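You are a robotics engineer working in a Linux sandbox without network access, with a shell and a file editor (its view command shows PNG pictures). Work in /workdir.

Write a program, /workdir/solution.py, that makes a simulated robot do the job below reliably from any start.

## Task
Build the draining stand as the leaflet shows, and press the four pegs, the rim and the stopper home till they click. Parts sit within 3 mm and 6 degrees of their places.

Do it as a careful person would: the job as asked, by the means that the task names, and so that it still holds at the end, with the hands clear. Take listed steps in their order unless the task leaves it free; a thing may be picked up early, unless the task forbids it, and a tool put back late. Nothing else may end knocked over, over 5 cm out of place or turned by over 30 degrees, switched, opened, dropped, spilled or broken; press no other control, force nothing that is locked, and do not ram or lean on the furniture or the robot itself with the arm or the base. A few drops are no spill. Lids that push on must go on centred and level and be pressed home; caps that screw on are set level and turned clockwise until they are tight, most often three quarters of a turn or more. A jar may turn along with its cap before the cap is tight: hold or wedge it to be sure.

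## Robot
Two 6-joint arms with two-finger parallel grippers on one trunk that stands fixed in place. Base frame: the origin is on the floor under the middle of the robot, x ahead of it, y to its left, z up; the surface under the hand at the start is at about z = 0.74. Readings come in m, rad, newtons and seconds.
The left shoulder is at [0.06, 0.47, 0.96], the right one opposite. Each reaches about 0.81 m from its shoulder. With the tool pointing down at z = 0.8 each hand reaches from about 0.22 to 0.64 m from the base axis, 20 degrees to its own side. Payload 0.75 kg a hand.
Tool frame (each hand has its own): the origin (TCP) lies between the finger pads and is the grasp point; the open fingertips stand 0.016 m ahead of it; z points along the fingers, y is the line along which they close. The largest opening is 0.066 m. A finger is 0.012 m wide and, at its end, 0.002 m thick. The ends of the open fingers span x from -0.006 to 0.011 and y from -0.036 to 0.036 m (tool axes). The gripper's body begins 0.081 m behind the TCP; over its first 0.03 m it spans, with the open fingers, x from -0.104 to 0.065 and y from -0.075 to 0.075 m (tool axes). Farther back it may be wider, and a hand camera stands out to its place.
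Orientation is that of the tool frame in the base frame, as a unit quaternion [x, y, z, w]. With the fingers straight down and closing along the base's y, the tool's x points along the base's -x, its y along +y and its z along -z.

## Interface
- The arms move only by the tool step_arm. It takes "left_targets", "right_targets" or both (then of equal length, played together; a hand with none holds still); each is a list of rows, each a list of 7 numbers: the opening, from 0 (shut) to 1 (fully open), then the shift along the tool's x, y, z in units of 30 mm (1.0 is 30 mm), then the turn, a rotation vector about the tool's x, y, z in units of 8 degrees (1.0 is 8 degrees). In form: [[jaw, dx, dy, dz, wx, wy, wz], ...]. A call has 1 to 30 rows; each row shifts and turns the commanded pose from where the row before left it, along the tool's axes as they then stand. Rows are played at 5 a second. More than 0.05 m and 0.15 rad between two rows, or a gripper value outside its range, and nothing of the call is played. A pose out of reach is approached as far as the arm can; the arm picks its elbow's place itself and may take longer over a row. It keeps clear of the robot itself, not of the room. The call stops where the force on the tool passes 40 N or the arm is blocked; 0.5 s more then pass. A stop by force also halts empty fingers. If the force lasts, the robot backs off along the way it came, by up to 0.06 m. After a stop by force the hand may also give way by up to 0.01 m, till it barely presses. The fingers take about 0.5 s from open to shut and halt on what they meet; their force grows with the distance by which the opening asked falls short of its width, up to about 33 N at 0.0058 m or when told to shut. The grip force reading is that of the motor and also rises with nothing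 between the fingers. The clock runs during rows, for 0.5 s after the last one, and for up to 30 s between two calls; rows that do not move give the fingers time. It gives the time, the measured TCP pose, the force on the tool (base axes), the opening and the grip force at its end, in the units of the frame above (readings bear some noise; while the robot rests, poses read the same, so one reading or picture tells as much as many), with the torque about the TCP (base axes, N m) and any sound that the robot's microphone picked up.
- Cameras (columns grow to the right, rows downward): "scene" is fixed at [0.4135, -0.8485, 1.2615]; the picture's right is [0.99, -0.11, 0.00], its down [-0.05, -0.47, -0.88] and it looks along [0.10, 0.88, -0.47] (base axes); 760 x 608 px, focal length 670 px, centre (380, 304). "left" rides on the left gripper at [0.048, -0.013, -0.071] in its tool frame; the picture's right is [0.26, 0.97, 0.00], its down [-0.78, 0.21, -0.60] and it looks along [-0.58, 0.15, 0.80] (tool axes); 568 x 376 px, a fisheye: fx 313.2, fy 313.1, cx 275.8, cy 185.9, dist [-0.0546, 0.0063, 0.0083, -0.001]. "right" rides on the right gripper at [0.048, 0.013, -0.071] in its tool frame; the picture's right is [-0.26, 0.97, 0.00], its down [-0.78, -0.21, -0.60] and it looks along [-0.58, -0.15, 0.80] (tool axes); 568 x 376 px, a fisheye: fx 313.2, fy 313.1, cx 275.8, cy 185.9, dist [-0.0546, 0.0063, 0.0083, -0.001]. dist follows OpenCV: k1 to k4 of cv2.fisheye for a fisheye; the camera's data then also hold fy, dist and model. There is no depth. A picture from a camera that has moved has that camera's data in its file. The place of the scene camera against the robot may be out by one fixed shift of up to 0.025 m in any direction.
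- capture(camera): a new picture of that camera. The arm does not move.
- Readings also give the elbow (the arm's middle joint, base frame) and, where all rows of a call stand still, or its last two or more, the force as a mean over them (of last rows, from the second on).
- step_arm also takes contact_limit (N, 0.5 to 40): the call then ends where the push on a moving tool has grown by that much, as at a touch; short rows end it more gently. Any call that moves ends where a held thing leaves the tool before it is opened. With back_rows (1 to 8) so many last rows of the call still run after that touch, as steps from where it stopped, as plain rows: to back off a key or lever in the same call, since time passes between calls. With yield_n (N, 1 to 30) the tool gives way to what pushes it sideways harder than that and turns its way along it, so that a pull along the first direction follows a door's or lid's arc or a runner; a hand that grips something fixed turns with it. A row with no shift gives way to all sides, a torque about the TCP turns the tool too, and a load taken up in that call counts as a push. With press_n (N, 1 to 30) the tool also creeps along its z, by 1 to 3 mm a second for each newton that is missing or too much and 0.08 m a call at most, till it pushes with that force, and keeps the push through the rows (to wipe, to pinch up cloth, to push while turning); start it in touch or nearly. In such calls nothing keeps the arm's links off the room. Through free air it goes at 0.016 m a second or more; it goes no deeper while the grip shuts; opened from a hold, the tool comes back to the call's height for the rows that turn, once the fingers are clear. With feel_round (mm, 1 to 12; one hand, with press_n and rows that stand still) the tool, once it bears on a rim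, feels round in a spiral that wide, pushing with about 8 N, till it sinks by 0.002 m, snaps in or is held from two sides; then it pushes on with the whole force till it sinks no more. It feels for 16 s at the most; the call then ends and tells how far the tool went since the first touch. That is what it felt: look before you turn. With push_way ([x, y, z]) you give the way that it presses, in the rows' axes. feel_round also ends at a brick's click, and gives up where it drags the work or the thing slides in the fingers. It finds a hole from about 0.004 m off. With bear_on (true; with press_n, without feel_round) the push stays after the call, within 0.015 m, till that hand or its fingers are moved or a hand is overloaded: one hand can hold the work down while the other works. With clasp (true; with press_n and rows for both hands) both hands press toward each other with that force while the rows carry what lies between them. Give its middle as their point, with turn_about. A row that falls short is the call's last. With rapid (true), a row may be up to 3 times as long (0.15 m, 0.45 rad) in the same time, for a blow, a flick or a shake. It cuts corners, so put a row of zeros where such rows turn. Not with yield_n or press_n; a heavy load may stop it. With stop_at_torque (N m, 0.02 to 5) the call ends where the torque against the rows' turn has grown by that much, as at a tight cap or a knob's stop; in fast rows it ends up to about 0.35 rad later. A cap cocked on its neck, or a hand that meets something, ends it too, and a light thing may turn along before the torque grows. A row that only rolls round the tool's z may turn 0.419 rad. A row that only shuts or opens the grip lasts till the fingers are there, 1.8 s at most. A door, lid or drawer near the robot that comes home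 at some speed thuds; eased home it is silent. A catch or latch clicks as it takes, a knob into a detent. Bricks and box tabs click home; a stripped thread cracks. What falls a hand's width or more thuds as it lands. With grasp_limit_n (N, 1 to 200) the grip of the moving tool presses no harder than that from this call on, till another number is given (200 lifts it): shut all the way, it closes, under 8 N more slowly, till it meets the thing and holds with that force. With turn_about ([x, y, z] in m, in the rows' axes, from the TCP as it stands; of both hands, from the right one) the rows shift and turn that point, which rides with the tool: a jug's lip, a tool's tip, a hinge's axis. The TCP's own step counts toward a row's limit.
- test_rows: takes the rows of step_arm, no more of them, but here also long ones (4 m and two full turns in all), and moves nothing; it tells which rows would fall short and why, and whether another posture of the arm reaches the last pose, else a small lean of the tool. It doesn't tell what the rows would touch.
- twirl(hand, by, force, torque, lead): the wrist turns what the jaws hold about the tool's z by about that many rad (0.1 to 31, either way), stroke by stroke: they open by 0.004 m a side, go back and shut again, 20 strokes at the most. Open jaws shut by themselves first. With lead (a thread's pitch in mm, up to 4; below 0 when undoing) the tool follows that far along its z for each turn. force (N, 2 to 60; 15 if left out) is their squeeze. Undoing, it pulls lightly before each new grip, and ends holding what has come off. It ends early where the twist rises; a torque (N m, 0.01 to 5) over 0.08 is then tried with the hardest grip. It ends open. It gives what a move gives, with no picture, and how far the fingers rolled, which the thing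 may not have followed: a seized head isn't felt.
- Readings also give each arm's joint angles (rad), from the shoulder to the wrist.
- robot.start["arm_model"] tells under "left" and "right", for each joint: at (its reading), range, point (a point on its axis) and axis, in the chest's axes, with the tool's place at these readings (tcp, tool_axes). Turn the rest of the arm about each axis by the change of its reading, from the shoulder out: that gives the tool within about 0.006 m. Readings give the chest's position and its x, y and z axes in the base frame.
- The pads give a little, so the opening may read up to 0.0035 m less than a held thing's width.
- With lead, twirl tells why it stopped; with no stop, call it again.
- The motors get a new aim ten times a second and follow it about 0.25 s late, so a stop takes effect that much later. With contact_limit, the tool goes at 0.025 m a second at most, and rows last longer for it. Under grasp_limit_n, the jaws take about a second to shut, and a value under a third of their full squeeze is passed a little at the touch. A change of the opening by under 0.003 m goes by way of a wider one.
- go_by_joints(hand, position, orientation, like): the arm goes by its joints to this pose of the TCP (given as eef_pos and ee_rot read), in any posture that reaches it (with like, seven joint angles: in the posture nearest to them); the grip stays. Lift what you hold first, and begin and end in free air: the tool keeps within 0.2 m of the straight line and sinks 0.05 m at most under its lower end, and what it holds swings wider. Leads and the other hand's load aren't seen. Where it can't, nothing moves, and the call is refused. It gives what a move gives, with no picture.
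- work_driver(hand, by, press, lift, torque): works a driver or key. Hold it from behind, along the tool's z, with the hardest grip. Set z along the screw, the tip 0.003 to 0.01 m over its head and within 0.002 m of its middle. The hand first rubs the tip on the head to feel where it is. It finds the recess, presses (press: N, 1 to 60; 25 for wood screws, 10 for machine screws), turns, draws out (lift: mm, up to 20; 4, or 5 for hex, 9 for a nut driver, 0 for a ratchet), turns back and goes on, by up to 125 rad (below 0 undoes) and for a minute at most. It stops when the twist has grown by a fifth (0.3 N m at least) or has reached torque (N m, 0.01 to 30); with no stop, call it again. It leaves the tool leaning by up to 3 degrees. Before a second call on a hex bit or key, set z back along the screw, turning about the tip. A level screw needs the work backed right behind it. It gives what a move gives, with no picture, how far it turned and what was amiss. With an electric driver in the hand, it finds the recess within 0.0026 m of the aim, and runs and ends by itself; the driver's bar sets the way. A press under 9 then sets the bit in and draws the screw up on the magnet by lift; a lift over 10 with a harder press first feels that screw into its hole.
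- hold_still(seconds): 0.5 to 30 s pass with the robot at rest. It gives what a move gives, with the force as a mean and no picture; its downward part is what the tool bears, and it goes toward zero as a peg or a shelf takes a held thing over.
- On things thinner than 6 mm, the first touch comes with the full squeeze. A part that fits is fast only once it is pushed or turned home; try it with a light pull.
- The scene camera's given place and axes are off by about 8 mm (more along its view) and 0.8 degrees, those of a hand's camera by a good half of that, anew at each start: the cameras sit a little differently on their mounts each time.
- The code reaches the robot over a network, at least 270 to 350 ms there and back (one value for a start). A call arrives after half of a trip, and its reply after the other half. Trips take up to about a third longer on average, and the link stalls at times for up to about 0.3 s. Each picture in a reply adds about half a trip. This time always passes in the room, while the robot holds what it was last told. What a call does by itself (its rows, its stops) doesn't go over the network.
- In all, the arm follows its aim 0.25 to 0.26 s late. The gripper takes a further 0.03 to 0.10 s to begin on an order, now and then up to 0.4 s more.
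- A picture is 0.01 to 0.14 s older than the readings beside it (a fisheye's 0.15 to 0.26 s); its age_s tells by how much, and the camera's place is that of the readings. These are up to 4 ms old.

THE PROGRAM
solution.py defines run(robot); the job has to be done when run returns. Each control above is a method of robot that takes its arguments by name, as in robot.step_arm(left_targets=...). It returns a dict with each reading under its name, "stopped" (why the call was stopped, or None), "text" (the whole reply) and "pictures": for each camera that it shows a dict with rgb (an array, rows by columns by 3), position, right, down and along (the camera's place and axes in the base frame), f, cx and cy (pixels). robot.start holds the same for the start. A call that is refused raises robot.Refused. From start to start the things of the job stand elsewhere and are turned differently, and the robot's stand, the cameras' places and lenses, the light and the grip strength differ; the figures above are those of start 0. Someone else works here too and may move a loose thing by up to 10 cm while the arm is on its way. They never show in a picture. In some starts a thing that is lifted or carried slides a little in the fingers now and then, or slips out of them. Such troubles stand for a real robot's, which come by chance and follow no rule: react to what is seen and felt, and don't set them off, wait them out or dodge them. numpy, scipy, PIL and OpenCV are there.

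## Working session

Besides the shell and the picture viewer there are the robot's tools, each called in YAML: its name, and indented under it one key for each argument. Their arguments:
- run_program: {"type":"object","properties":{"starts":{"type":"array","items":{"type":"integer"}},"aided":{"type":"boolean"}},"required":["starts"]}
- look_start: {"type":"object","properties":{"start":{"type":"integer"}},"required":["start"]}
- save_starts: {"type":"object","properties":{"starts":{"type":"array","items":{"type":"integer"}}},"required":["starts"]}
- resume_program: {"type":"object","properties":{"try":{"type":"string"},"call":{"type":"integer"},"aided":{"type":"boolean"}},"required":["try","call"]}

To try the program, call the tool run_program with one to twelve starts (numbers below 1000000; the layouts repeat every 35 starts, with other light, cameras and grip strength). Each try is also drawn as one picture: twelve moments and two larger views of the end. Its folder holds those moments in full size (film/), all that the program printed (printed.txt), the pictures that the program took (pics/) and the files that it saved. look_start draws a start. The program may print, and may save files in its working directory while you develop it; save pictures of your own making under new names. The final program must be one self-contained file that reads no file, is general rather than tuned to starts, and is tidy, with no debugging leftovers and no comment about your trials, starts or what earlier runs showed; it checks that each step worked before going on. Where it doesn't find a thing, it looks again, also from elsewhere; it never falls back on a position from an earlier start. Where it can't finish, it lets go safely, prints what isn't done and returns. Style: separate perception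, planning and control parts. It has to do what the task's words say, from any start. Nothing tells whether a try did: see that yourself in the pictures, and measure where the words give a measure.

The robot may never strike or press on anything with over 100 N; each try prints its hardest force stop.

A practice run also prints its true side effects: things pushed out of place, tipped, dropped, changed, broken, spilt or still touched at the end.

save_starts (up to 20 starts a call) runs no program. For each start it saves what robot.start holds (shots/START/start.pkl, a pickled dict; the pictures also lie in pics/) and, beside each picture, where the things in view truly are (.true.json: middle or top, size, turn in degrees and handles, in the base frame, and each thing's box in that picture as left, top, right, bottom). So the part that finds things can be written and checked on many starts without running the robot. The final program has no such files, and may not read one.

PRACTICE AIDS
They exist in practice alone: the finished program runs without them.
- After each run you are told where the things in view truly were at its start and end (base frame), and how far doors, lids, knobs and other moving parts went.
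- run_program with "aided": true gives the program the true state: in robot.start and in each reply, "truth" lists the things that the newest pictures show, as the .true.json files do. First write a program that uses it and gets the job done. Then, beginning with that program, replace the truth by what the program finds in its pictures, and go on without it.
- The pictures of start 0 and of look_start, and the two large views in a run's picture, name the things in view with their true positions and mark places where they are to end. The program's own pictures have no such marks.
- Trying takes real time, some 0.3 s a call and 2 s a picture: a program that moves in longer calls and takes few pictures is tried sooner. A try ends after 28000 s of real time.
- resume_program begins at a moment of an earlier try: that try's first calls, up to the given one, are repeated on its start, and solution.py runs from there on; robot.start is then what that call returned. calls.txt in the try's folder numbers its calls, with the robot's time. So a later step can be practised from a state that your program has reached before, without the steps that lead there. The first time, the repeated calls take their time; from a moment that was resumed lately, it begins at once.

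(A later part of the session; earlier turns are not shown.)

```bash
cd /workdir && sed -n 280,320p src/l_job.py && cat src/j_grasping.py
```

```text
    def enter(self, step, spread):
        """Lowers a part lightly until it passes the mouth of its seat; it goes up again where it meets the rim."""
        part, kind, hand = step.part, step.part.kind, self.hands[step.part.holder]
        place, feet = step.nearest_place(), carry(part.unknown.value, carry(inverse(part.pose), feet_of(kind, part.pose)))
        aside = spread * turn(EZ * self.crew.random.uniform(0, np.pi))[0]
        for offset in (0 * aside, aside, -aside):
            hand.settle(shifted(step.tool(place, kind.entry + 3), offset), 0.8 * MM, feet)
            hook('report', self, step, 'aligned')  # DEV
            hand.glide(shifted(step.tool(place, kind.entry - 7), offset), 3 * MM)
            hook('report', self, step, 'pecked')  # DEV
            if step.engaged:
                return
            hand.glide(shifted(hand.arm.tool(), 9 * MM * EZ), 5 * MM)
        raise Setback(f"the {kind.name} does not enter its seat")

    def press(self, step):
        """Pushes a part home: harder and harder until it clicks, if it is one that does."""
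        kind, hand, place = step.part.kind, self.hands[step.part.holder], step.nearest_place()
        for push in PUSHES if kind.clicks else PUSHES[:1]:
            hand.glide(step.tool(place, 0), 4 * MM, push=push)
            hook('report', self, step, f'press {push}')  # DEV
            if self.ear.clicked or step.height < (-4 if step.presses else 1.5) * MM:
                break
        step.presses += 1

    def is_in(self, step):
        """Whether a part that was pushed into its seat can be let go; if in doubt, it is looked at."""
        part, arm = step.part, step.part.holder
        if self.ear.clicked or (not part.kind.clicks and step.engaged and step.height < (3.5 + part.kind.drop) * MM):
            return True
        self.hands[arm].relax()
        self.scene.shake([part], part.sliding(2 * MM, 3 * DEG))
        self.crew.look([arm, self.scene.other(arm)], self.scene.base, part)
        hook('report', self, step, 'doubted')  # DEV
        return self.ear.clicked or step.engaged

    def withdraw(self, step):
        """Draws a held part out of its seat, unless it clicks as the load comes off."""
        hand = self.hands[step.part.holder]
        hand.glide(shifted(hand.arm.tool(), 2.5 * MM * EZ))
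from i_planning import *  # DEV
# ======================================================================================
# Planning, part 3: how to grip a thing so that it can be both picked up and put in its place.
# ======================================================================================

DOWNWARD = turn(EY * np.pi)
HOVER = 45 * MM
LEANS = np.r_[np.arange(-170, 181, 10), -45, 45, -135, 135] * DEG


@dataclass
class Grasp:
    """A pose of the tool in a thing's frame, and the opening with which the fingers come to it."""
    arm: Arm
    hold: Hold
    tool: np.ndarray
    gap: float
    cost: float = 0.0

    @property
    def width(self):
        return self.hold.width * MM


def spins(kind):
    """The turns about its axis after which a part fits as well as before."""
    count = 24 if kind.round else kind.folds
    return pose(rotation=about_z(np.arange(count) * 2 * np.pi / count))


def gripping(hold, leans, half_turns=0):
    """The poses of the tool, in a thing's frame, that take a hold at some leans."""
    point = pose(np.array(hold.point) * MM, hold.axes @ hold.skew @ about_z(half_turns * np.pi) @ about_y(leans) @ DOWNWARD)
    return point @ pose((-PINCH[0], 0, hold.depth * MM - FINGER_END))


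def openings(hold):
    return [min((hold.width + spare) * MM, OPENING) for spare in (17, 9)]


def awkwardness(arm, tools, rise):
    """The cost of the postures at poses of the tool and straight above them; infinite where out of reach."""
    low, high = arm.solve(tools), arm.solve(shifted(tools, rise * EZ))
    fine = within_limits(arm, low) & within_limits(arm, high) & (tools[..., 2, 2] < -0.15) & (np.abs(tools[..., 2, 1]) < 0.85) \
        & (np.abs(high - low).max(axis=-1) < 0.7)
    lean = np.arccos(np.clip(-tools[..., 2, 2], -1, 1))
    return np.where(fine, strain(arm, np.nan_to_num(low)) + 0.3 * strain(arm, np.nan_to_num(high)) + 0.8 * lean ** 2, np.inf)


def misgivings(scene, tools):
    """The cost of gripping again about where and how a grip has failed."""
    return sum(1.5 * (np.linalg.norm(tools[..., :3, 3] - failed[:3, 3], axis=-1) < 12 * MM)
               * (np.minimum(np.abs(tools[..., :3, 1] @ failed[:3, 1]), tools[..., :3, 2] @ failed[:3, 2]) > np.cos(25 * DEG))
               for failed in scene.failed_grips)


def ways_out(tools):
    """The ways on which open fingers can leave a thing: straight up, or back along themselves."""
    return np.broadcast_to(EZ, tools[..., :3, 2].shape), -tools[..., :3, 2]


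def gaps_along(room, tools, ways, shares):
    """The clearances at some shares of the way from each of some poses of the tool to where it hovers."""
    postures = room.arm.solve(shifted(tools[:, None], HOVER * ways[:, None] * np.array(shares)[:, None])).reshape(-1, 6)
    return np.where(np.isnan(postures).any(axis=1), -FAR, room.clearance(np.nan_to_num(postures))).reshape(len(tools), -1)


def way_out(room):
    """The way on which an empty hand leaves where it is: up, unless it would catch on something there."""
    tools = room.arm.tool()[None]
    up, back = (gaps_along(room, tools, ways, np.linspace(0.1, 1, 10)).min() for ways in ways_out(tools))
    return ways_out(tools)[int(up < min(back, 2 * MM) - 1.5 * MM)][0]


def tightness(room, tools, ways, least):
    """The cost of having little room at poses of the tool and on some ways from them; infinite with less than the least."""
    gaps = gaps_along(room, tools, ways, (0, 0.3, 1))
    fine = gaps.min(axis=1) > least
    if fine.any():
        fine[fine] = gaps_along(room, tools[fine], ways[fine], (0.15, 0.47, 0.65, 0.82)).min(axis=1) > least
    return np.where(fine, 0.5 * ramp(-gaps[:, 0], -4 * MM, 0) + 0.5 * ramp(-gaps[:, 1], -5 * MM, 0), np.inf)


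def cheapest(room, tools, costs, least, leaving):
    """The index and the whole cost of the best among poses of the tool, for coming down to them or for leaving them."""
    best = (None, np.inf)
    order = np.argsort(costs)[:np.isfinite(costs).sum()]
    for batch in np.array_split(order, len(order) // 4 + 1):
        if not len(batch) or costs[batch[0]] > best[1] - 0.3:
            break
        up, back = ways_out(tools[batch])
        total = costs[batch] + tightness(room, tools[batch], up, least)
        if leaving and np.isinf(total).all():
            total = costs[batch] + tightness(room, tools[batch], back, least) + 0.3
        if total.min() < best[1]:
            best = (batch[np.argmin(total)], total.min())
    return best


def shuts_freely(scene, arm, thing, tools, hold):
    """At which poses of the tool the fingertips meet nothing but a thing as they shut on a hold of it."""
    room, gaps = Room(scene, arm, ignore=(thing,), alone=True), np.linspace(hold.width * MM, openings(hold)[0], 4)
    room.points = np.vstack([points[points[:, 2] > 5 * MM] for points, _ in (gripper_points(arm, gap) for gap in gaps[:-1])])
    room.radii = np.zeros(len(room.points))
    return room.around(tools).min(axis=1) > -1.5 * MM


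def release_gap(width):
    return min(width + 8 * MM, OPENING)


def choose_grasp(scene, arm, thing, places, source, holds, beat, margin):
    """The best grasp of a thing, at its pose or at source, with which it can be put at one of some places; None if there is none."""
    kind, source, families = thing.kind, thing.pose if source is None else source, []
    holds = holds or kind.holds + kind.fallen_holds * bool(source[2, 2] < 0.95)
    for hold, half_turns in itertools.product(holds, range(2 if kind is BASE else 1)):
        tools = spins(kind) @ gripping(hold, LEANS, half_turns)[:, None]
        picks = source @ tools
        pick_costs = awkwardness(arm, picks, HOVER) + misgivings(scene, picks)
        able = hold.cost + pick_costs.min(axis=1) < beat
        if able.any():
            puts = (places[:, None] @ tools[able, None]).reshape(able.sum(), -1, 4, 4) if len(places) else picks[able]
            put_costs = awkwardness(arm, puts, HOVER + kind.entry * MM) if len(places) else np.zeros(puts.shape[:2])
            families += [(hold.cost + costs[0].min() + costs[1].min(), hold, *poses, costs) for poses, costs in
                         zip(zip(picks[able], puts), zip(pick_costs[able], put_costs))]
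    best, rooms = None, {}

    def room(gap, putting):
        if (gap, putting) not in rooms:
            rooms[gap, putting] = Room(scene, arm, gap, scene.stand() if putting and kind is BASE else (thing,), alone=True)
            rooms[gap, putting].obstacles += [(thing.shape, place) for place in (places if putting else [source])]
        return rooms[gap, putting]

    for least, hold, picks, puts, costs in sorted(families, key=lambda family: family[0]):
        if least >= (best.cost - 0.4 if best else beat):
            break
        reached = np.flatnonzero(np.isfinite(costs[0]))
        costs[0][reached[~shuts_freely(scene, arm, thing, picks[reached], hold)]] = np.inf
        put_cost = cheapest(room(release_gap(hold.width * MM), True), puts, costs[1], margin, True)[1] if len(places) else 0
        for narrow, gap in enumerate(openings(hold) if np.isfinite(put_cost) else ()):
            k, pick_cost = cheapest(room(gap, False), picks, costs[0], margin, False)
            cost = hold.cost + pick_cost + put_cost + 0.3 * narrow
            if cost < (best.cost if best else beat):
                best = Grasp(arm, hold, inverse(source) @ picks[k], gap, cost)
    return best


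def choose_placing(scene, thing, place):
    """Of a place for a held thing and its like turns, the one that its arm can best put it at; None if there is none."""
    arm, kind = thing.holder, thing.kind
    options = place @ spins(kind)
    tools = options @ inverse(thing.unknown.value)
    costs = awkwardness(arm, tools, 35 * MM) + 0.05 * np.nan_to_num(np.abs(arm.solve(tools) - arm.joints).max(axis=1))
    room = Room(scene, arm, release_gap(arm.gap), load=False, alone=True)
    if (thing.shape.distance(carry(inverse(thing.unknown.value), room.points)) - room.radii).min() > -1.5 * MM:
        room.obstacles.append((thing.shape, place))
    k, _ = cheapest(room, tools, costs, -1.5 * MM, True)
    return None if k is None else options[k]


def choose_landing(scene, thing, places):
    """The first of some places on the table at which a held thing can be let go, and how far above it; (None, 0) if there is none."""
    for place, drop in ((place, drop * MM) for place in places for drop in (0, 4, 8, 13)):
        chosen = choose_placing(scene, thing, shifted(place, drop * EZ))
        if chosen is not None:
            return shifted(chosen, -drop * EZ), drop
    return None, 0


def best_grasp(scene, thing, places, source=None, holds=None, beat=np.inf, margin=0.8 * MM):
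    """The best grasp of a thing with either of the free arms."""
    best, at = None, (thing.pose if source is None else source)[:3, 3]
    for arm in sorted(scene.free_arms(), key=lambda each: norm(each.chain.shoulder - at)):
        best = choose_grasp(scene, arm, thing, places, source, holds, best.cost - 0.3 if best else beat, margin) or best
    return best


def any_grasp(scene, thing):
    """A grasp that gets a thing out of a tight spot, if need be askew and with the fingers brushing what lies beside it."""
    kind, holds = thing.kind, thing.kind.holds + thing.kind.fallen_holds
    holds += tuple(replace(hold, cost=hold.cost + abs(angle) / 20, skew=about(angle * DEG)) for hold in holds
                   for about in [about_x] * (kind is not HOOP) + [about_z] * (not kind.round) for angle in (-18, 18, -32, 32))
    return best_grasp(scene, thing, (), holds=holds) or best_grasp(scene, thing, (), holds=holds, margin=-2 * MM)


# ======================================================================================
# Planning, part 4: where the base should stand for a step, and where things can be put aside.
# ======================================================================================


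ELBOW_ROOM = Shape([], [Tube(0, 110, -50, 100)])        # kept free round a thing that is to be picked up


def gap_between(shape, place, bodies):
    """The distance of a thing from the nearest of some others."""
    points, gaps = carry(place, shape.skin[::2]), [1.0]
    for other, other_place in bodies:
        if norm(carry(other_place, other.middle) - carry(place, shape.middle)) < other.size + shape.size + 0.06:
            gaps.append(other.distance(carry(inverse(other_place), points)).min())
    return min(gaps)


def lanes(scene, shift):
    """The room that the base sweeps on its way, ahead or back and then sideways, as obstacles."""
    block = carry(scene.base.pose, corners(*BASE.shape.high[:2] / MM, 0, 100) * MM)
    stops = [block, block + shift * EX, block + shift]
    return [(Shape([], [Hull(np.vstack(leg))]), np.eye(4)) for leg in zip(stops, stops[1:])]


def in_the_way(scene, shift):
    """The things that the base would run into."""
    swept, standing = lanes(scene, shift), lanes(scene, 0 * shift)
    return [thing for thing in scene.known(scene.mat, *scene.stand()) if not (thing.holder or thing.rests_on)
            and (gap := gap_between(thing.shape, thing.pose, swept)) < 5 * MM
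            and gap < gap_between(thing.shape, thing.pose, standing) - 1 * MM]


def haul_grasp(scene, shift):
    """The best grasp of a wall of the base that lies across its way; pulling is better than pushing."""
    place = scene.base.pose
    facing = [unit(place[:3, :3] @ np.multiply(hold.point, (1, 1, 0))) @ unit(shift) for hold in WALL_HOLDS]
    holds = [replace(hold, cost=0.5 * (1 - way)) for hold, way in zip(WALL_HOLDS, facing) if abs(way) > 0.7]
    return best_grasp(scene, scene.base, shifted(place, shift)[None], holds=holds)


def legs_of(shift):
    return [leg for leg in (shift * EX, shift * EY) if norm(leg)]


def can_haul(scene, shift):
    done = np.zeros(3)
    with scene.without(in_the_way(scene, shift)):
        for leg in legs_of(shift):
            with scene.base_shifted(done):
                if haul_grasp(scene, leg) is None:
                    return False
            done = done + leg
    return True


def leeway(scene):
    """How far the base can be slid back and ahead on the mat."""
    return MAT.shape.high[0] - BASE.shape.high[1] - 6 * MM + (inverse(scene.mat.pose) @ scene.base.pose)[0, 3] * np.array([1, -1])


def shift_away_from(scene, thing):
    """The least shift of the base after which a hand can get at a thing that lies beside it; zero if there is none."""
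    shifts = [way * axis for axis, room in zip((-EX, EX, EY, -EY), (*leeway(scene), np.inf, np.inf))
              for way in {min(room, 0.04), min(room, 0.1)} if way > 0.02]
    inside = np.all(np.abs(carry(inverse(scene.base.pose), thing.middle)[:2]) < BASE.shape.high[:2])
    for shift in () if inside else sorted(shifts, key=norm):
        if not {thing, *scene.holders} & set(in_the_way(scene, shift)) and can_haul(scene, shift):
            with scene.base_shifted(shift):
                if best_grasp(scene, thing, (), beat=4):
                    return shift
    return np.zeros(3)


def seat_effort(scene, arm, step, earlier, shifts):
    """How awkward a step is at best after each of some shifts of the base, with only the stand and some earlier steps' parts in the way."""
    kind, efforts = step.part.kind, [np.full(len(shifts), 6.0)]
    turned = step.release_place @ spins(kind)[::2 if kind.round else 1, None]
    for hold in kind.holds:
        room = Room(scene, arm, release_gap(hold.width * MM), load=False, alone=True)
        room.obstacles = [(thing.shape, thing.pose) for thing in scene.stand()] + [(other.part.shape, other.place) for other in earlier]
        tools = (turned @ gripping(hold, LEANS[np.abs(LEANS) < 1.1])).reshape(-1, 4, 4)
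        tools = shifted(tools[room.around(tools).min(axis=1) > 0], shifts[:, None])
        efforts.append(hold.cost + awkwardness(arm, tools, HOVER + kind.entry * MM).min(axis=1, initial=np.inf))
    return np.min(efforts, axis=0)


def choose_shift(scene, steps):
    """By how much the base is best slid for some steps; it is to stay on the mat."""
    slack = leeway(scene)[0]
    backs = [0.0] + [way for way in (0.5 * slack, slack) if way > 0.025] if slack > -0.015 else [slack]
    sideways = [0.0] + [side * way for way in (0.03, 0.045, 0.07, 0.1, 0.13) for side in (1, -1)]
    shifts = np.array([(-x, y, 0) for x in backs for y in sideways])
    efforts = np.array([np.min([seat_effort(scene, arm, step, steps[:number], shifts) for arm in near_arms(scene, step.part)], axis=0)
                        for number, step in enumerate(steps)]) ** 2
    costs = efforts.max(axis=0) + 0.5 * efforts.mean(axis=0) + 0.8 * np.count_nonzero(shifts, axis=1)
    costs += [sum(np.inf if thing in scene.holders else 0.5 for thing in in_the_way(scene, shift)) for shift in shifts]
    return next((shifts[k] for k in np.argsort(costs) if np.isfinite(costs[k]) and can_haul(scene, shifts[k])), np.zeros(3))


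def free_spots(scene, thing, rotations, keep_out, users):
    """Poses in which a thing would rest flat and clear of all else; first those that are handy for some arms that may use it."""
    shape, mat = thing.shape, scene.mat.pose
    bodies = scene.bodies(thing, scene.mat) + scene.surroundings + lanes(scene, np.zeros(3))
    bringers, options = near_arms(scene, thing), []
    for x, y in itertools.product(np.arange(-0.14, 0.25, 0.025), np.arange(-0.5, 0.53, 0.025)):
        at = carry(mat, (x, y, 0))
        stretch = [max(min(norm((at - arm.chain.shoulder)[:2]) for arm in arms) - 0.48, 0) for arms in (bringers, users)]
        options.append((np.dot((3, 2), stretch) + 0.6 * norm(at - thing.middle) + 0.6 * norm(at - scene.base.middle), at))
    for _, at in sorted(options, key=lambda option: option[0]):
        if min(other.distance(carry(inverse(place), at[None] + 10 * MM * EZ))[0] for other, place in bodies) < 30 * MM:
            continue
        for rotation in rotations:
            place = resting(shape, rotation, at[0], at[1], scene.level(at))
            outline = carry(place, corners(*(shape.high - shape.middle)[:2] / MM + 6, 0, shape.high[2] / MM) * MM)
            around = (outline[:, None] + corners(20, 20, 0, 0) * MM * (scene.level(at) < MAT_TOP)).reshape(-1, 3)
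            on_table = carry(inverse(mat), outline)[:, 0].min() > -MAT.shape.high[0] - 5 * MM
            if on_table and np.ptp(scene.level(around)) == 0 and gap_between(shape, place, bodies) > 24 * MM \
                    and gap_between(shape, place, keep_out) > 15 * MM:
                yield place


def staging_ways(thing):
    """The ways up in which a thing may be let go, none less upright than it is, each with the way up in which it then rests."""
    kind, upright = thing.kind, thing.pose[2, 2]
    ways = [(rest, rest) for number, rest in enumerate(kind.rests) if number == 0 or rest[2, 2] > upright - 0.3]
    return ways + [(about_x(kind.topples), UPRIGHT)] * bool(kind.topples and upright < 0.5)


def plan_staging(scene, thing, seat, keep_out=(), straight_on=False):
    """The cost, a grasp and a free spot for putting a thing aside; going straight on to its seat, it costs both moves."""
    kind, users = thing.kind, arms_near(scene, seat[:3, 3], 0.06)
    best, least = (np.inf, None, None), best_grasp(scene, thing, ())
    for number, (way, rest) in enumerate(staging_ways(thing) if least else ()):
        yaws = [0] if kind.round and abs(way[2, 2]) > 0.9 else np.arange(0, 180 if way[2, 2] > 0.9 else 360, 30) * DEG
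        spots = free_spots(scene, thing, about_z(np.array(yaws)) @ way, keep_out, users)
        for tried, place in enumerate(itertools.islice(spots, 0, 750, 5)):
            if best[0] < least.cost + 0.3 or (best[1] and tried >= 30):
                break
            level, reach = scene.level(place[:3, 3]), min(norm(place[:3, 3] - arm.chain.shoulder) for arm in users)
            cost = 0.2 * number + 0.4 * (level < MAT_TOP) + 3 * max(reach - 0.6, 0)
            first = best_grasp(scene, thing, place[None], beat=best[0] - cost - 0.2)
            if first and straight_on:
                landed = resting(kind.shape, place[:3, :3] @ way.T @ rest, *carry(place, kind.shape.middle)[:2], level)
                second = best_grasp(scene, thing, seat[None], landed, beat=best[0] - cost - first.cost)
                cost += second.cost if second else np.inf
            if first and cost + first.cost < best[0]:
                best = (cost + first.cost, first, place)
    return best


def entangled(scene, thing):
    """Whether a loose thing lies on the base or against something else."""
    return not thing.rests_on and gap_between(thing.shape, thing.pose, scene.bodies(thing, scene.mat) + lanes(scene, np.zeros(3))) < 4 * MM


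def crowding(scene, thing):
    """The fewest of its nearest neighbours without which a thing could be picked up."""
    loose = [other for other in scene.known(thing, scene.mat, *scene.holders, *scene.stand()) if not other.holder]
    nearest = sorted(loose, key=lambda other: norm(other.middle - thing.middle))[:4]
    for group in (group for count in range(5) for group in itertools.combinations(nearest, count)):
        with scene.without(group):
            if best_grasp(scene, thing, (), beat=3):
                return group
    return ()


# ======================================================================================
# Planning, part 5: the steps of the leaflet.
# ======================================================================================


def feet_of(kind, place):
    """The points on which a part stands at a pose."""
    return carry(place, np.array(kind.feet) * MM)


@dataclass(eq=False)
class Step:
    """A part and its seat on the base. The parts of the carriers form that seat."""
    base: Thing
    part: Thing
    seat: np.ndarray
    carriers: tuple = ()
    clicked: bool = False
    presses: int = 0            # how often the part has been pushed with all the force that is used

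    @property
    def done(self):
        return self.part.rests_on is self.base

    @property
    def place(self):
        """Where the part belongs, given how the carriers have come to sit."""
        drifts = [step.part.middle - carry(step.place, step.part.shape.middle) for step in self.carriers]
        return shifted(self.base.pose @ self.seat, np.mean(drifts or [np.zeros(3)], axis=0).clip(-1.5 * MM, 1.5 * MM) * (1, 1, 0))

    @property
    def release_place(self):
        return shifted(self.place, self.part.kind.drop * MM * EZ)

    def errors(self, place=None):
        """How far the part's feet are beside their places, how far the higher one is above its place, and how much it leans."""
        kind, place = self.part.kind, self.part.pose if place is None else place
        feet, homes = feet_of(kind, place), feet_of(kind, self.place)
        offsets = min(feet - homes, feet - homes[::-1], key=norm)
        return np.linalg.norm(offsets[:, :2], axis=1).max(), offsets[:, 2].max(), angle_between(place[:3, 2], EZ)

    @property
    def height(self):
        return self.errors()[1]

    @property
    def engaged(self):
        """Whether the part has passed the mouth of its seat."""
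        beside, above, lean = self.errors()
        return beside < 5 * MM and above < (self.part.kind.entry - 4) * MM and lean < 8 * DEG

    @property
    def home(self):
        return self.home_at(self.part.pose)

    def home_at(self, place):
        beside, above, lean = self.errors(place)
        return beside < 2.8 * MM and abs(above) < 2.8 * MM and lean < 5 * DEG

    @property
    def fast(self):
        """Whether a part that clicks has done so, or has stood several hard pushes without."""
        return self.clicked or not self.part.kind.clicks or self.presses >= 3

    def tool(self, turned, height):
        """The tool's pose that holds the part some millimetres above its seat, turned as it is in a given pose."""
        kind = self.part.kind
        shift = feet_of(kind, self.place).mean(axis=0) - feet_of(kind, turned).mean(axis=0) + height * MM * EZ
        return shifted(turned, shift) @ inverse(self.part.unknown.value)

    def nearest_place(self):
        """Of the like poses in which the part is home, the one nearest to its present pose."""
        kind, now = self.part.kind, self.part.pose
        if kind.round:
            return pose(self.place[:3, 3], turn_between(now[:3, 2], EZ) @ now[:3, :3])
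        return min(self.place @ spins(kind), key=lambda option: norm(difference(option, now)[3:]))


def shows_home(scene, view, step):
    """Whether a view shows a step's part clearly, and at home."""
    fit = scene.fit(view, step.part, step.part.doubts()[0])
    return convincing(fit) and fit.agreement > 0.65 and step.home_at(fit.pose)


def arms_near(scene, point, margin):
    """The arm that is nearest to a point, and the other one too if it is about as near."""
    reach = {arm: norm(arm.chain.shoulder - point) for arm in scene.arms}
    return [arm for arm in sorted(reach, key=reach.get) if reach[arm] < min(reach.values()) + margin]


def near_arms(scene, thing):
    """The arm that holds a thing, or else those that are near it."""
    return [thing.holder] if thing.holder else arms_near(scene, thing.middle, 0.15)


def gone_astray(scene, step, later):
    """Whether a step's part has fallen on the side of an arm for which a later seat would be even farther off."""
    shoulder = near_arms(scene, step.part)[0].chain.shoulder
    return step.part.toppled and norm(step.place[:3, 3] - shoulder) < norm(later.place[:3, 3] - shoulder)


def leaflet(scene):
    """The steps in the leaflet's order, in three stretches; for each stretch the base may stand elsewhere."""
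    def steps(parts, seats, carriers=()):
        shoulder = near_arms(scene, parts[0])[0].chain.shoulder
        parts = sorted(parts, key=lambda part: (not part.found, norm(part.middle - scene.base.middle)))
        seats = sorted(seats, key=lambda place: -norm((scene.base.pose @ place)[:3, 3] - shoulder))
        return [Step(scene.base, part, place, carriers) for part, place in zip(parts, seats)]

    rails, sleeve, bar = steps(scene.rails, RAIL_SEATS), steps([scene.sleeve], [SLEEVE_SEAT]), steps([scene.bar], [BAR_SEAT])
    return [rails + steps(scene.hoops, HOOP_SEATS, rails),
            steps([scene.grid], [GRID_SEAT]) + sleeve + steps([scene.rim], [RIM_SEAT], sleeve) + steps([scene.stopper], [STOPPER_SEAT]),
            bar + steps(scene.pegs, PEG_SEATS, bar)]
```

```bash
cd /workdir && ls runs/030_start341 runs/030_start341/ov | head -120; cat dev/live.py
```

```text
runs/030_start341:
calls.txt
cp0034.pkl
cp0079.pkl
cp0101.pkl
cp0128.pkl
cp0170.pkl
film
film.png
log.pkl
obs.pkl
ov
pics
printed.txt
say.txt
solution.py
trail.txt

runs/030_start341/ov:
0036l.jpg
0042l.jpg
0044l.jpg
0049l.jpg
0051l.jpg
0059l.jpg
0062l.jpg
0067l.jpg
0070l.jpg
0071r.jpg
0078l.jpg
0079r.jpg
0082l.jpg
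0087l.jpg
0091l.jpg
0092r.jpg
0100l.jpg
0101r.jpg
0103l.jpg
0109l.jpg
0113l.jpg
0114r.jpg
0127l.jpg
0128r.jpg
0130l.jpg
0135l.jpg
0137l.jpg
0138r.jpg
0154l.jpg
0155r.jpg
"""development wrapper: logs replies, draws overlays, keeps checkpoints; RESUME names a checkpoint file"""
import os; os.environ['OMP_NUM_THREADS']=os.environ['OPENBLAS_NUM_THREADS']='1'
from vis import *
import rec,traceback,io
KINDS={k.name:k for k in (MAT,HOOP_HOLDER,PEG_HOLDER,BASE,RAIL,BAR,HOOP,PEG,GRID,SLEEVE,RIM,STOPPER)}
class P(pickle.Pickler):
    def persistent_id(s,o):
        if isinstance(o,Kind): return 'k'+o.name
        if isinstance(o,Shape): return next(('s'+k.name for k in KINDS.values() if k.shape is o),None)
        if isinstance(o,(rec.Rec,rec.Replay)): return 'robot'
        if isinstance(o,Blobs): return 'none'
def load_state(fn,robot):
    class U(pickle.Unpickler):
        def persistent_load(s,i): return robot if i=='robot' else None if i=='none' else KINDS[i[1:]] if i[0]=='k' else KINDS[i[1:]].shape
    return U(open(fn,'rb')).load()
def go(robot,resume=None,base=0,job=None,out='.',save=True):
    R=robot if isinstance(robot,rec.Replay) else rec.Rec(robot); say=open(out+'/say.txt','w',buffering=1); os.makedirs(out+'/ov',exist_ok=True); t0=time.time(); c0=time.process_time(); obs=open(out+'/obs.pkl','wb')
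    def on(name,*a):
        n=R.n+base
        if name=='say': print(n,a[0],file=say)
        elif name=='observed' and B.stretches:
            S,v=a; fits=v.fits
            if not hasattr(v,'n'): v.n=n-(1 if R.last==[v.arm.name,S.other(v.arm).name] else 0)
            cv2.imwrite(f'{out}/ov/{v.n:04d}{v.arm.name[0]}.jpg',draw(v.picture,fits,1.5,f'{v.n} {v.arm.name}'),[1,85])
            pickle.dump(dict(n=v.n-base,arm=v.arm.name,cam=v.picture.pose,blocked=np.packbits(v.picture.blocked),things=[(t.kind.name,t.found,t.pose,t.holder and t.holder.name,t.rests_on is S.base,f.agreement if f else None,f.found if f else 0,f.share if f else 0) for t in S.things for f in [fits.get(t)]]),obs); obs.flush()
            last[v.arm.name]=fits
        elif name=='checkpoint':
            print(n,'== checkpoint',a[1].kind.name if a[1] else '',f'real {time.time()-t0:.0f} cpu {time.process_time()-c0:.0f}',file=say)
            if save: P(open(f'{out}/cp{n:04d}.pkl','wb')).dump(a[0])
        elif name=='held':
            b,t,seen=a; f=last[t.holder.name].get(t); print(n,f'   held {f.agreement if f else -1:.2f} gap {t.holder.gap*1e3:.1f}',file=say)
        elif name=='report':
            b,st,tag=a; e=st.errors(); arm=st.part.holder; ag=' '.join(f'{k[0]}{f[st.part].agreement:.2f}' for k,f in last.items() if f.get(st.part)) if tag[:4] in('over','left') else ''
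            print(n,f'   {tag}: miss {e[0]*1e3:.2f} h {e[1]*1e3:.1f} tilt {e[2]/DEG:.1f} {ag}',(f'F {np.array(b.hands[arm].reply[arm.name+"_contact_force"])} gap {arm.gap*1e3:.1f}' if arm else ''),file=say)
        elif name=='found': print(n,'   found',a[1].kind.name,round(a[2],2),a[1].middle*1e3,f'T{angle_between(a[1].pose[:3,2],EZ)/DEG:.0f}',file=say)
        elif name=='tracked': trail.write(f'{n} tracked {a[1].kind.name} {a[2]:.0f} {a[3]:.2f}\n')
        elif name=='trail': trail.write(f'{n} {a[0].arm.name} odd {a[1]:.1f} {a[2]*1e3}\n')
    last={}; trail=open(out+'/trail.txt','w',buffering=1)
    HOOKS[:]=[on]
    B=load_state(resume,R) if resume else Builder(R)
    try: (job or Builder.work)(B)
    except rec.End: pass
    except Exception: print(traceback.format_exc()[-1500:],file=say); print('CRASH',R.n+base,traceback.format_exc()[-200:])
    on('checkpoint',B,None)
    return B
Scene.failed_grips=[]; Scene.searching=False; Thing.toppled=False
def inject(B,p,kinds=None,seed=None,later=0.1):
    """practice only: opens the fingers somewhere on a carry"""
    rnd=np.random.default_rng(seed or int(abs(B.scene.left.joints[0])*1e4)); play,travel=Hand.play,Hand.travel; state={'on':False}; count={}
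    def travel2(s,goal,gap=None):
        t=s.scene.held(s.arm)
        if t and norm(s.arm.tool(goal)[:3,3]-s.arm.tool()[:3,3])>0.06 and (kinds is None or t.kind in kinds):
            count[t]=count.get(t,0)+1; state['on']=rnd.random()<(p if count[t]==1 else later if count[t]<4 else 0)
        travel(s,goal,gap)
    def play2(s,aims,jaws):
        if not state['on']: return play(s,aims,jaws)
        state['on']=False; k=int(rnd.uniform(.05,.85)*(len(aims)-3)); j=min((s.width+.012)/OPENING,1)
        hook('say',f'INJECT drop of {s.scene.held(s.arm).kind.name} at row {k}/{len(aims)}')
        play(s,list(aims[:k+2])+[aims[k+1]]*3,[0]*k+[j]*5); play(s,[s.aim]*2,[0,0])
    Hand.play,Hand.travel=play2,travel2
```

View /workdir/runs/030_start341/ov/0137l.jpg

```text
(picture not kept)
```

View /workdir/runs/030_start341/ov/0138r.jpg

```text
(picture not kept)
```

```bash
cd /workdir && cat src/g_scene.py
```

```text
from f_kinematics import *  # DEV
# ======================================================================================
# Perception, part 3: one Kalman filter over the errors of both arms and the poses of all things.
# ======================================================================================

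FIT_NOISE = scatter(0.08 * MM, 0.06 * DEG)      # what no single picture can tell better
SLACK = np.array([1.2, 1.5, 1.5, 2.0, 2.0, 2.0]) * 1e-3     # rad: joint errors that the arm model misses
SLACK_RANGE = 0.35                              # rad of travel over which they change
USUAL_LOADS = np.array([0, 0.6, 0.7, 0, 0, 0])


def lying_flat(shift, yaw, rise=0.1 * MM, tilt=0.05 * DEG):
    """The covariance of a thing that rests on a level surface."""
    return scatter((shift, shift, rise), (tilt, tilt, yaw))


class Unknown:
    """Six numbers of the belief: a pose, or a value for each joint."""

    def __init__(self, value, span):
        self.value, self.span = value, span

    def nudge(self, step):
        self.value = nudged(self.value, step) if self.value.ndim == 2 else self.value + step


class Belief:
    """The covariance of all unknowns. Rows say how a step depends on the steps of all unknowns."""

    def __init__(self):
        self.unknowns, self.covariance = [], np.zeros((0, 0))

    def add(self, value, covariance):
        size = len(self.covariance)
        self.covariance = np.pad(self.covariance, (0, 6))
        self.unknowns.append(Unknown(value, slice(size, size + 6)))
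        self.loosen(self.unknowns[-1], covariance)
        return self.unknowns[-1]

    def state(self):
        return self.covariance.copy(), [unknown.value for unknown in self.unknowns]

    def restore(self, state):
        self.covariance = state[0].copy()
        for unknown, value in zip(self.unknowns, state[1]):
            unknown.value = value

    def rows(self, *terms):
        rows = np.zeros((6, len(self.covariance)))
        for unknown, matrix in terms:
            rows[:, unknown.span] += matrix
        return rows

    def spread(self, rows):
        return rows @ self.covariance @ rows.T

    def loosen(self, unknown, covariance, keep=1.0):
        """Keeps a share of an unknown's error and adds a new one."""
        self.covariance[unknown.span] *= keep
        self.covariance[:, unknown.span] *= keep
        self.covariance[unknown.span, unknown.span] += covariance

    def rewrite(self, unknown, value, rows):
        """Gives an unknown a new meaning, as a function of the others."""
        across, own = rows @ self.covariance, self.spread(rows)
        self.covariance[unknown.span], self.covariance[:, unknown.span] = across, across.T
        self.covariance[unknown.span, unknown.span] = own
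        unknown.value = value

    def learn(self, rows, information, evidence, noise):
        """Takes in a measurement of a step, given as its information matrix and vector."""
        across = self.covariance @ rows.T
        mix = np.linalg.inv(np.eye(6) + information @ (rows @ across + noise))
        change = across @ mix @ evidence
        self.covariance -= across @ mix @ information @ across.T
        self.covariance = (self.covariance + self.covariance.T) / 2
        for unknown in self.unknowns:
            unknown.nudge(change[unknown.span])


class Arm:
    """Where an arm truly is at given readings: its joints' offsets, its stand and its camera's mount."""

    def __init__(self, name, start, belief):
        self.name, self.belief = name, belief
        self.side = 1 if name == "left" else -1
        self.chain = Chain(start["arm_model"][name], np.array(start["chest position"], float))
        self.lens = Picture(start["pictures"][name])
        self.lens.pose, self.cast = inverse(self.told_tool(start)) @ self.lens.told, np.zeros(2)
        self.lens.block_out(finger_hulls(OPENING))
        self.stand = belief.add(pose(self.chain.shoulder), 0)
        self.offsets, self.sag, self.slack = (belief.add(np.zeros(6), 0) for _ in range(3))
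        self.mount = belief.add(self.lens.pose, scatter(4.5 * MM, 0.3 * DEG))
        self.joints, self.gap = self.chain.backward(self.told_tool(start)), OPENING
        self.distrust()

    def distrust(self):
        """Keeps the estimates of the arm's errors but forgets how sure they were."""
        self.belief.loosen(self.stand, scatter(8 * MM, 0.7 * DEG), keep=0)
        self.belief.loosen(self.offsets, np.diag(np.array([25, 25, 25, 45, 45, 45]) ** 2 * 1e-6), keep=0)
        self.belief.loosen(self.sag, np.diag(np.array([1e-3, 15, 15, 15, 15, 1e-3]) ** 2 * 1e-6), keep=0)
        self.belief.loosen(self.slack, np.diag(SLACK ** 2), keep=0)

    def told_tool(self, reading):
        return pose(reading[self.name + "_eef_pos"], Rotation.from_quat(reading[self.name + "_ee_rot"]).as_matrix())

    def move_to(self, joints):
        keep = np.exp(-norm(joints - self.joints) / SLACK_RANGE)
        self.belief.loosen(self.slack, np.diag(SLACK ** 2) * (1 - keep ** 2), keep)
        self.slack.value = self.slack.value * keep
        self.joints = joints

    def loads(self, joints):
        """How hard gravity turns each joint, between -1 and 1."""
        upper, fore = np.sin(joints[..., 1] + self.chain.crook), np.sin(joints[..., 1] + joints[..., 2])
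        roll, pitch, zero = self.chain.sense * joints[..., 3], joints[..., 4], np.zeros_like(upper)
        level = np.cos(joints[..., 1] + joints[..., 2])
        hand = fore * np.cos(pitch) + level * np.sin(pitch) * np.cos(roll)
        return np.stack([zero, 0.55 * upper + 0.35 * fore + 0.1 * hand, 0.75 * fore + 0.25 * hand,
                         -fore * np.sin(pitch) * np.sin(roll), fore * np.cos(pitch) * np.cos(roll) + level * np.sin(pitch), zero], axis=-1)

    def errors(self, joints):
        return self.offsets.value + self.slack.value + self.sag.value * (self.loads(joints) - USUAL_LOADS)

    def footing(self):
        return self.stand.value @ pose(-self.chain.shoulder)

    def links(self, joints):
        """The true elbow, wrist and tool's pose at given readings."""
        elbow, wrist, tool = self.chain.links(joints + self.errors(joints))
        footing = self.footing()
        return carry(footing, elbow), carry(footing, wrist), footing @ tool

    def tool(self, joints=None):
        return self.links(self.joints if joints is None else joints)[2]

    def camera(self):
        return self.tool() @ self.mount.value

    def solve(self, tools):
        """The readings at which the tool truly is at one pose or many; NaN where it cannot get there."""
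        true = self.chain.backward(inverse(self.footing()) @ tools)
        return true - self.errors(true - self.errors(true))

    def tool_rows(self, point):
        """How the tool's step about a point depends on the arm's unknowns."""
        joints = self.joints + self.errors(self.joints)
        turning = lever(self.tool()[:3, 3], point) @ in_axes(self.stand.value[:3, :3]) @ self.chain.jacobian(joints)
        return self.belief.rows((self.stand, lever(self.stand.value[:3, 3], point)), (self.offsets, turning),
                                (self.slack, turning), (self.sag, turning * (self.loads(self.joints) - USUAL_LOADS)))

    def riding_rows(self, unknown, point):
        """The same for a frame that rides on the tool."""
        tool = self.tool()
        own = lever(carry(tool, unknown.value[:3, 3]), point) @ in_axes(tool[:3, :3])
        return self.tool_rows(point) + self.belief.rows((unknown, own))

    def hulls(self):
        """The gripper and the forearm as convex pieces in the base frame."""
        elbow, wrist, tool = self.links(self.joints)
        cube = corners(30, 30, -30, 30) * MM
        return [carry(tool, hull) for hull in finger_hulls(self.gap) + body_hulls(self.side)] \
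            + [np.vstack([cube + wrist, cube + elbow])]


class Thing:
    """A thing of the job. Its unknown is its pose in the base frame or, while it is held, in the tool's."""

    def __init__(self, kind, belief):
        self.kind, self.shape, self.belief = kind, kind.shape, belief
        self.unknown = belief.add(np.eye(4), 0)
        self.found, self.holder, self.rests_on, self.taken_from = False, None, None, np.eye(4)
        self.toppled = False        # whether it has ever been found lying

    @property
    def pose(self):
        return self.holder.tool() @ self.unknown.value if self.holder else self.unknown.value

    @property
    def middle(self):
        return carry(self.pose, self.shape.middle)

    @property
    def ends_swapped(self):
        """The motion, in its own frame, that makes its top its foot."""
        return pose(2 * self.shape.middle, UPTURNED)

    def rows(self, point):
        if self.holder:
            return self.holder.riding_rows(self.unknown, point)
        return self.belief.rows((self.unknown, lever(self.pose[:3, 3], point)))

    def play(self, covariance, pivot=None, place=None):
        """The covariance of the thing's step from that of a motion about a pivot; a round thing has no spin."""
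        place = self.pose if place is None else place
        middle = carry(place, self.shape.middle)
        to_middle, unspun = lever(middle if pivot is None else pivot, middle), np.eye(6)
        if self.kind.folds == 0:
            unspun[3:, 3:] -= 0.99 * np.outer(place[:3, 2], place[:3, 2])
        matrix = lever(middle, place[:3, 3]) @ unspun @ to_middle
        return matrix @ covariance @ matrix.T

    def spin(self, place, angle):
        """The covariance of a turn about its own axis, for a round thing that shows it."""
        axis = np.r_[0, 0, 0, place[:3, 2]] * (self.kind.folds > 2)
        return np.outer(axis, axis) * angle ** 2

    def sliding(self, shift, angle):
        """The covariance of a held thing's step as it slides and turns between the pads."""
        tool = self.holder.tool()
        axes = in_axes(tool[:3, :3])
        return self.play(axes @ scatter(np.array([1, 0.1, 1]) * shift, np.array([0.35, 1, 0.35]) * angle) @ axes.T, carry(tool, PINCH))

    def doubts(self):
        """Ever wider covariances of a step that the thing may have made unseen."""
        if self.holder:
            return [self.sliding(3 * MM, 6 * DEG), self.sliding(8 * MM, 18 * DEG)]
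        if self.kind in CARRIERS:
            return [lying_flat(4 * MM, 2 * DEG), lying_flat(14 * MM, 4 * DEG), lying_flat(40 * MM, 2 * DEG)]
        if self.rests_on:
            return [self.play(scatter(2 * MM, 3 * DEG))]
        return [self.play(lying_flat(4 * MM, 6 * DEG, 1.5 * MM, 2 * DEG)) + self.spin(self.pose, 5 * DEG),
                self.play(lying_flat(12 * MM, 20 * DEG, 3 * MM, 4 * DEG)) + self.spin(self.pose, 7 * DEG)]

    def expect(self, place, covariance, beside=None):
        """Starts afresh from a pose, which may be known only against another thing."""
        self.found, self.holder, self.rests_on = True, None, None
        self.belief.rewrite(self.unknown, place, beside.rows(place[:3, 3]) if beside else self.belief.rows())
        self.belief.loosen(self.unknown, covariance)

    def attach(self, arm):
        place, tool = self.pose, arm.tool()
        rows = in_axes(tool[:3, :3].T) @ (self.rows(place[:3, 3]) - arm.tool_rows(place[:3, 3]))
        self.belief.rewrite(self.unknown, inverse(tool) @ place, rows)
        self.holder, self.rests_on, self.taken_from = arm, None, place

    def turn_over(self):
        """Swaps the ends of a thing whose outline is the same either way."""
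        old, new = self.unknown.value, self.unknown.value @ self.ends_swapped
        self.belief.rewrite(self.unknown, new, self.belief.rows((self.unknown, lever(old[:3, 3], new[:3, 3]))))

    def lose(self):
        """Keeps only the place where the thing last was."""
        self.unknown.value = self.pose
        self.found, self.holder, self.rests_on = False, None, None

    def detach(self):
        place = self.pose
        self.belief.rewrite(self.unknown, place, self.rows(place[:3, 3]))
        self.holder = None


@dataclass(eq=False)
class View:
    """A picture with the arm that took it and the readings of both arms at that time."""
    picture: Picture
    arm: Arm
    postures: dict
    fits: dict

    @cached_property
    def blobs(self):
        return Blobs(self.picture)

    def coloured(self, colour):
        """How well each pixel fits a colour; steel is told by its perforations."""
        return np.minimum(5 * self.blobs.map(STEEL, 4), 1) if colour == STEEL else self.picture.colours[colour]


class Scene:
    """All that is known about the arms and the things."""

    def __init__(self, start):
        belief = self.belief = Belief()
        self.left, self.right = self.arms = [Arm(name, start, belief) for name in ("left", "right")]
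        kinds = [BASE, MAT, HOOP_HOLDER, PEG_HOLDER, BAR, SLEEVE, RIM, GRID, STOPPER] + [RAIL] * 2 + [HOOP] * 6 + [PEG] * 4
        self.things = [Thing(kind, belief) for kind in kinds]
        self.base, self.mat, self.hoop_holder, self.peg_holder, self.bar, self.sleeve, self.rim, self.grid, self.stopper = self.things[:9]
        self.rails, self.hoops, self.pegs = self.things[9:11], self.things[11:17], self.things[17:]
        self.holders = [self.hoop_holder, self.peg_holder]
        self.loose_parts = [self.bar, *self.rails, self.sleeve, self.rim, self.grid, self.stopper]
        self.searching, self.noise = True, FIT_NOISE      # while a search is on, things may stand anywhere
        self.failed_grips = []                            # poses of the tool at which a grip has not worked
        self.surroundings = []                            # what stands round the kit, as shapes with their poses

    def other(self, arm):
        return self.right if arm is self.left else self.left

    def held(self, arm):
        return next((thing for thing in self.things if thing.holder is arm), None)

    def free_arms(self):
        return [arm for arm in self.arms if not self.held(arm)]

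    def level(self, points):
        """The height of the mat or the table under points."""
        local = np.abs(carry(inverse(self.mat.pose), points))
        on_mat = (local[..., 0] < MAT.shape.high[0]) & (local[..., 1] < MAT.shape.high[1])
        return np.where(on_mat, MAT_TOP, TABLE_TOP)

    def riders(self, thing):
        """A thing and the parts that sit on it."""
        return [thing] + [part for part in self.known() if part.rests_on is thing]

    def stand(self):
        return self.riders(self.base)

    def shake(self, things, covariance, motion=np.eye(4)):
        """Moves things together, and allows for a further step of the first one that takes the others along."""
        spread = np.zeros((len(self.belief.covariance), 6))
        for thing in things:
            if thing.holder:
                spread[thing.unknown.span] = in_axes(thing.holder.tool()[:3, :3].T)
            else:
                self.belief.rewrite(thing.unknown, motion @ thing.pose, in_axes(motion[:3, :3]) @ thing.rows(thing.pose[:3, 3]))
                spread[thing.unknown.span] = lever(things[0].pose[:3, 3], thing.pose[:3, 3])
        self.belief.covariance += spread @ covariance @ spread.T

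    def known(self, *but):
        return [thing for thing in self.things if thing.found and thing not in but]

    @contextmanager
    def without(self, things):
        """Plans as though some known things were not there."""
        for thing in things:
            thing.found = False
        try:
            yield
        finally:
            for thing in things:
                thing.found = True

    @contextmanager
    def base_shifted(self, shift):
        """Plans as though the base had been slid."""
        before = self.belief.state()
        self.shake(self.stand(), np.zeros((6, 6)), pose(shift))
        try:
            yield
        finally:
            self.belief.restore(before)

    @contextmanager
    def search(self):
        self.searching = True
        try:
            yield
        finally:
            self.searching = False

    def bodies(self, *but):
        return [(thing.shape, thing.pose) for thing in self.known(*but)]

    def view(self, arm, data):
        return View(Picture(data, arm.cast), arm, {each: (each.joints, each.gap) for each in self.arms}, {})

    def enter(self, view):
        """Puts the arms where they were for a view, and its camera where it is now believed to have been."""
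        for arm, (joints, gap) in view.postures.items():
            arm.move_to(joints)
            arm.gap = gap
        view.picture.pose = view.arm.camera()
        view.picture.block_out([hull for arm in self.arms for hull in arm.hulls()[:6 if arm is view.arm else None]])

    def against_camera(self, view, thing):
        point = thing.pose[:3, 3]
        return thing.rows(point) - view.arm.riding_rows(view.arm.mount, point)

    def fit(self, view, thing, doubt=0):
        """How a thing fits a view that has been entered; nothing is learnt from it yet."""
        view.picture.pose = view.arm.camera()
        covariance = self.belief.spread(self.against_camera(view, thing)) + self.noise + doubt
        return align(view.picture, thing.shape, thing.pose, covariance, self.bodies(thing), view.blobs)

    def accept(self, view, thing, fit):
        evidence = fit.information @ difference(fit.pose, thing.pose) + fit.pull
        self.belief.learn(self.against_camera(view, thing), fit.information, evidence, self.noise)
        view.picture.pose = view.arm.camera()

    def learn_from(self, views, things):
        for view, thing in itertools.product(views, things):
            fit = view.fits[thing] = self.fit(view, thing)
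            if convincing(fit):
                self.accept(view, thing, fit)

    def observe(self, views, *suspects):
        """Learns from all that the views of one moment show, the surest things first; the suspects may have moved."""
        for view in views:
            self.enter(view)
        self.learn_from(views, self.known(*(rider for thing in suspects for rider in self.riders(thing))))
        for thing in suspects:
            if thing is self.stopper and not thing.rests_on:
                self.tell_ends(views, thing)
            self.track(views, thing)
            self.learn_from(views, self.riders(thing))
        for view in views: hook('observed', self, view)  # DEV

    def support(self, views, thing):
        """How many edge samples of a thing and its riders some views bear out, and what share of those on show."""
        return tally([self.fit(view, rider) for view in views for rider in self.riders(thing)])

    def tell_ends(self, views, thing):
        """Turns over a thing with a bore in one end, if some views show that bore at the other end or miss it at this one."""
        def bore():
            return sum(fit.creases for view in views if convincing(fit := self.fit(view, thing, thing.doubts()[0])))

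        before = bore()
        thing.turn_over()
        if bore() < before + 1.9:
            thing.turn_over()
        else: hook('say', f'   TURNED ROUND {before}')  # DEV

    def taken(self, thing, place):
        """Whether a pose of a thing is filled by a known thing that looks like it."""
        points = carry(place, thing.shape.skin[::2])
        return any(np.mean(shape.distance(carry(inverse(other), points)) < 2 * MM) > 0.35
                   for shape, other in self.bodies(thing) if shape.colours & thing.shape.colours)

    def track(self, views, thing):
        """Tries whether a thing has moved by one of ever wider doubts, and keeps what all the views bear out best."""
        before = chosen = self.belief.state()
        found, agreement = self.support(views, thing)
        was, old = (found, agreement), thing.pose  # DEV
        for (wide, doubt), view in itertools.product(enumerate(thing.doubts()), views):
            if found > 12 and agreement > 0.85:
                break
            self.belief.restore(before)
            fit = self.fit(view, thing, doubt)
            if convincing(fit):
                self.shake(self.riders(thing), doubt)
                self.accept(view, thing, fit)
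                more, better = self.support(views, thing)
                if more * better > (1.5 if wide and better < 0.85 else 1.2) * found * agreement + 2:
                    chosen, found, agreement = self.belief.state(), more, better
        self.belief.restore(chosen)
        if chosen is not before: hook('say', f'   MOVED {thing.kind.name} {difference(thing.pose, old) * np.repeat([1e3, 1 / DEG], 3)} {was[0]:.0f} {was[1]:.2f} -> {found:.0f} {agreement:.2f}')  # DEV
        hook('tracked', self, thing, found, agreement)  # DEV

    def shows(self, views, thing):
        """Whether some observed views bear out that a thing is where it is believed to be."""
        agreement = tally([view.fits[rider] for view in views for rider in self.riders(thing)])[1]
        return any(convincing(view.fits[thing]) for view in views) and (thing.kind not in CARRIERS or agreement > 0.55)

    def fit_mount(self, arm, views):
        """Finds the camera's place on the gripper from the outlines of the open fingers, however bright they show."""
        picture = Picture(dict(views[0].picture.data, rgb=np.median([view.picture.rgb for view in views], axis=0)))
        rows, here = -self.belief.rows((arm.mount, lever(arm.mount.value[:3, 3], np.zeros(3)))), np.eye(4)
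        for noise in (scatter(1 * MM, 0.3 * DEG), FIT_NOISE):
            picture.pose, covariance, fits = arm.mount.value, self.belief.spread(rows) + FIT_NOISE, []
            for darkness in (80, 105, 130, 60):
                picture.colours[BLACK] = ramp(picture.smooth.max(axis=2), 1.25 * darkness, 0.75 * darkness)
                for start, reaches in ((here, (45, 30, 18)), (search(Blobs(picture), FINGERS, here, covariance, ()), ())):
                    fits.append(refine(picture, FINGERS, start, here, covariance, (), (*reaches, 10, 5, 3, 2)))
            fit = max(fits, key=merit)
            self.belief.learn(rows, fit.information, fit.information @ difference(fit.pose, here) + fit.pull, noise)
        arm.lens.pose = arm.mount.value
        arm.lens.block_out(finger_hulls(OPENING) + finger_hulls(OPENING - 6 * MM))


def convincing(fit):
    return fit is not None and fit.agreement > 0.45 and fit.found > 12 and fit.surprise < 7


def tally(fits):
    """The number of edge samples that some fits found in their places, and their share of all on show."""
    found, shown = (sum(getattr(fit, name) for fit in fits if fit) for name in ("found", "shown"))
    return found, found / max(shown, 1)


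def hook(*args):  # DEV
    for f in HOOKS: f(*args)  # DEV
HOOKS = []  # DEV
```

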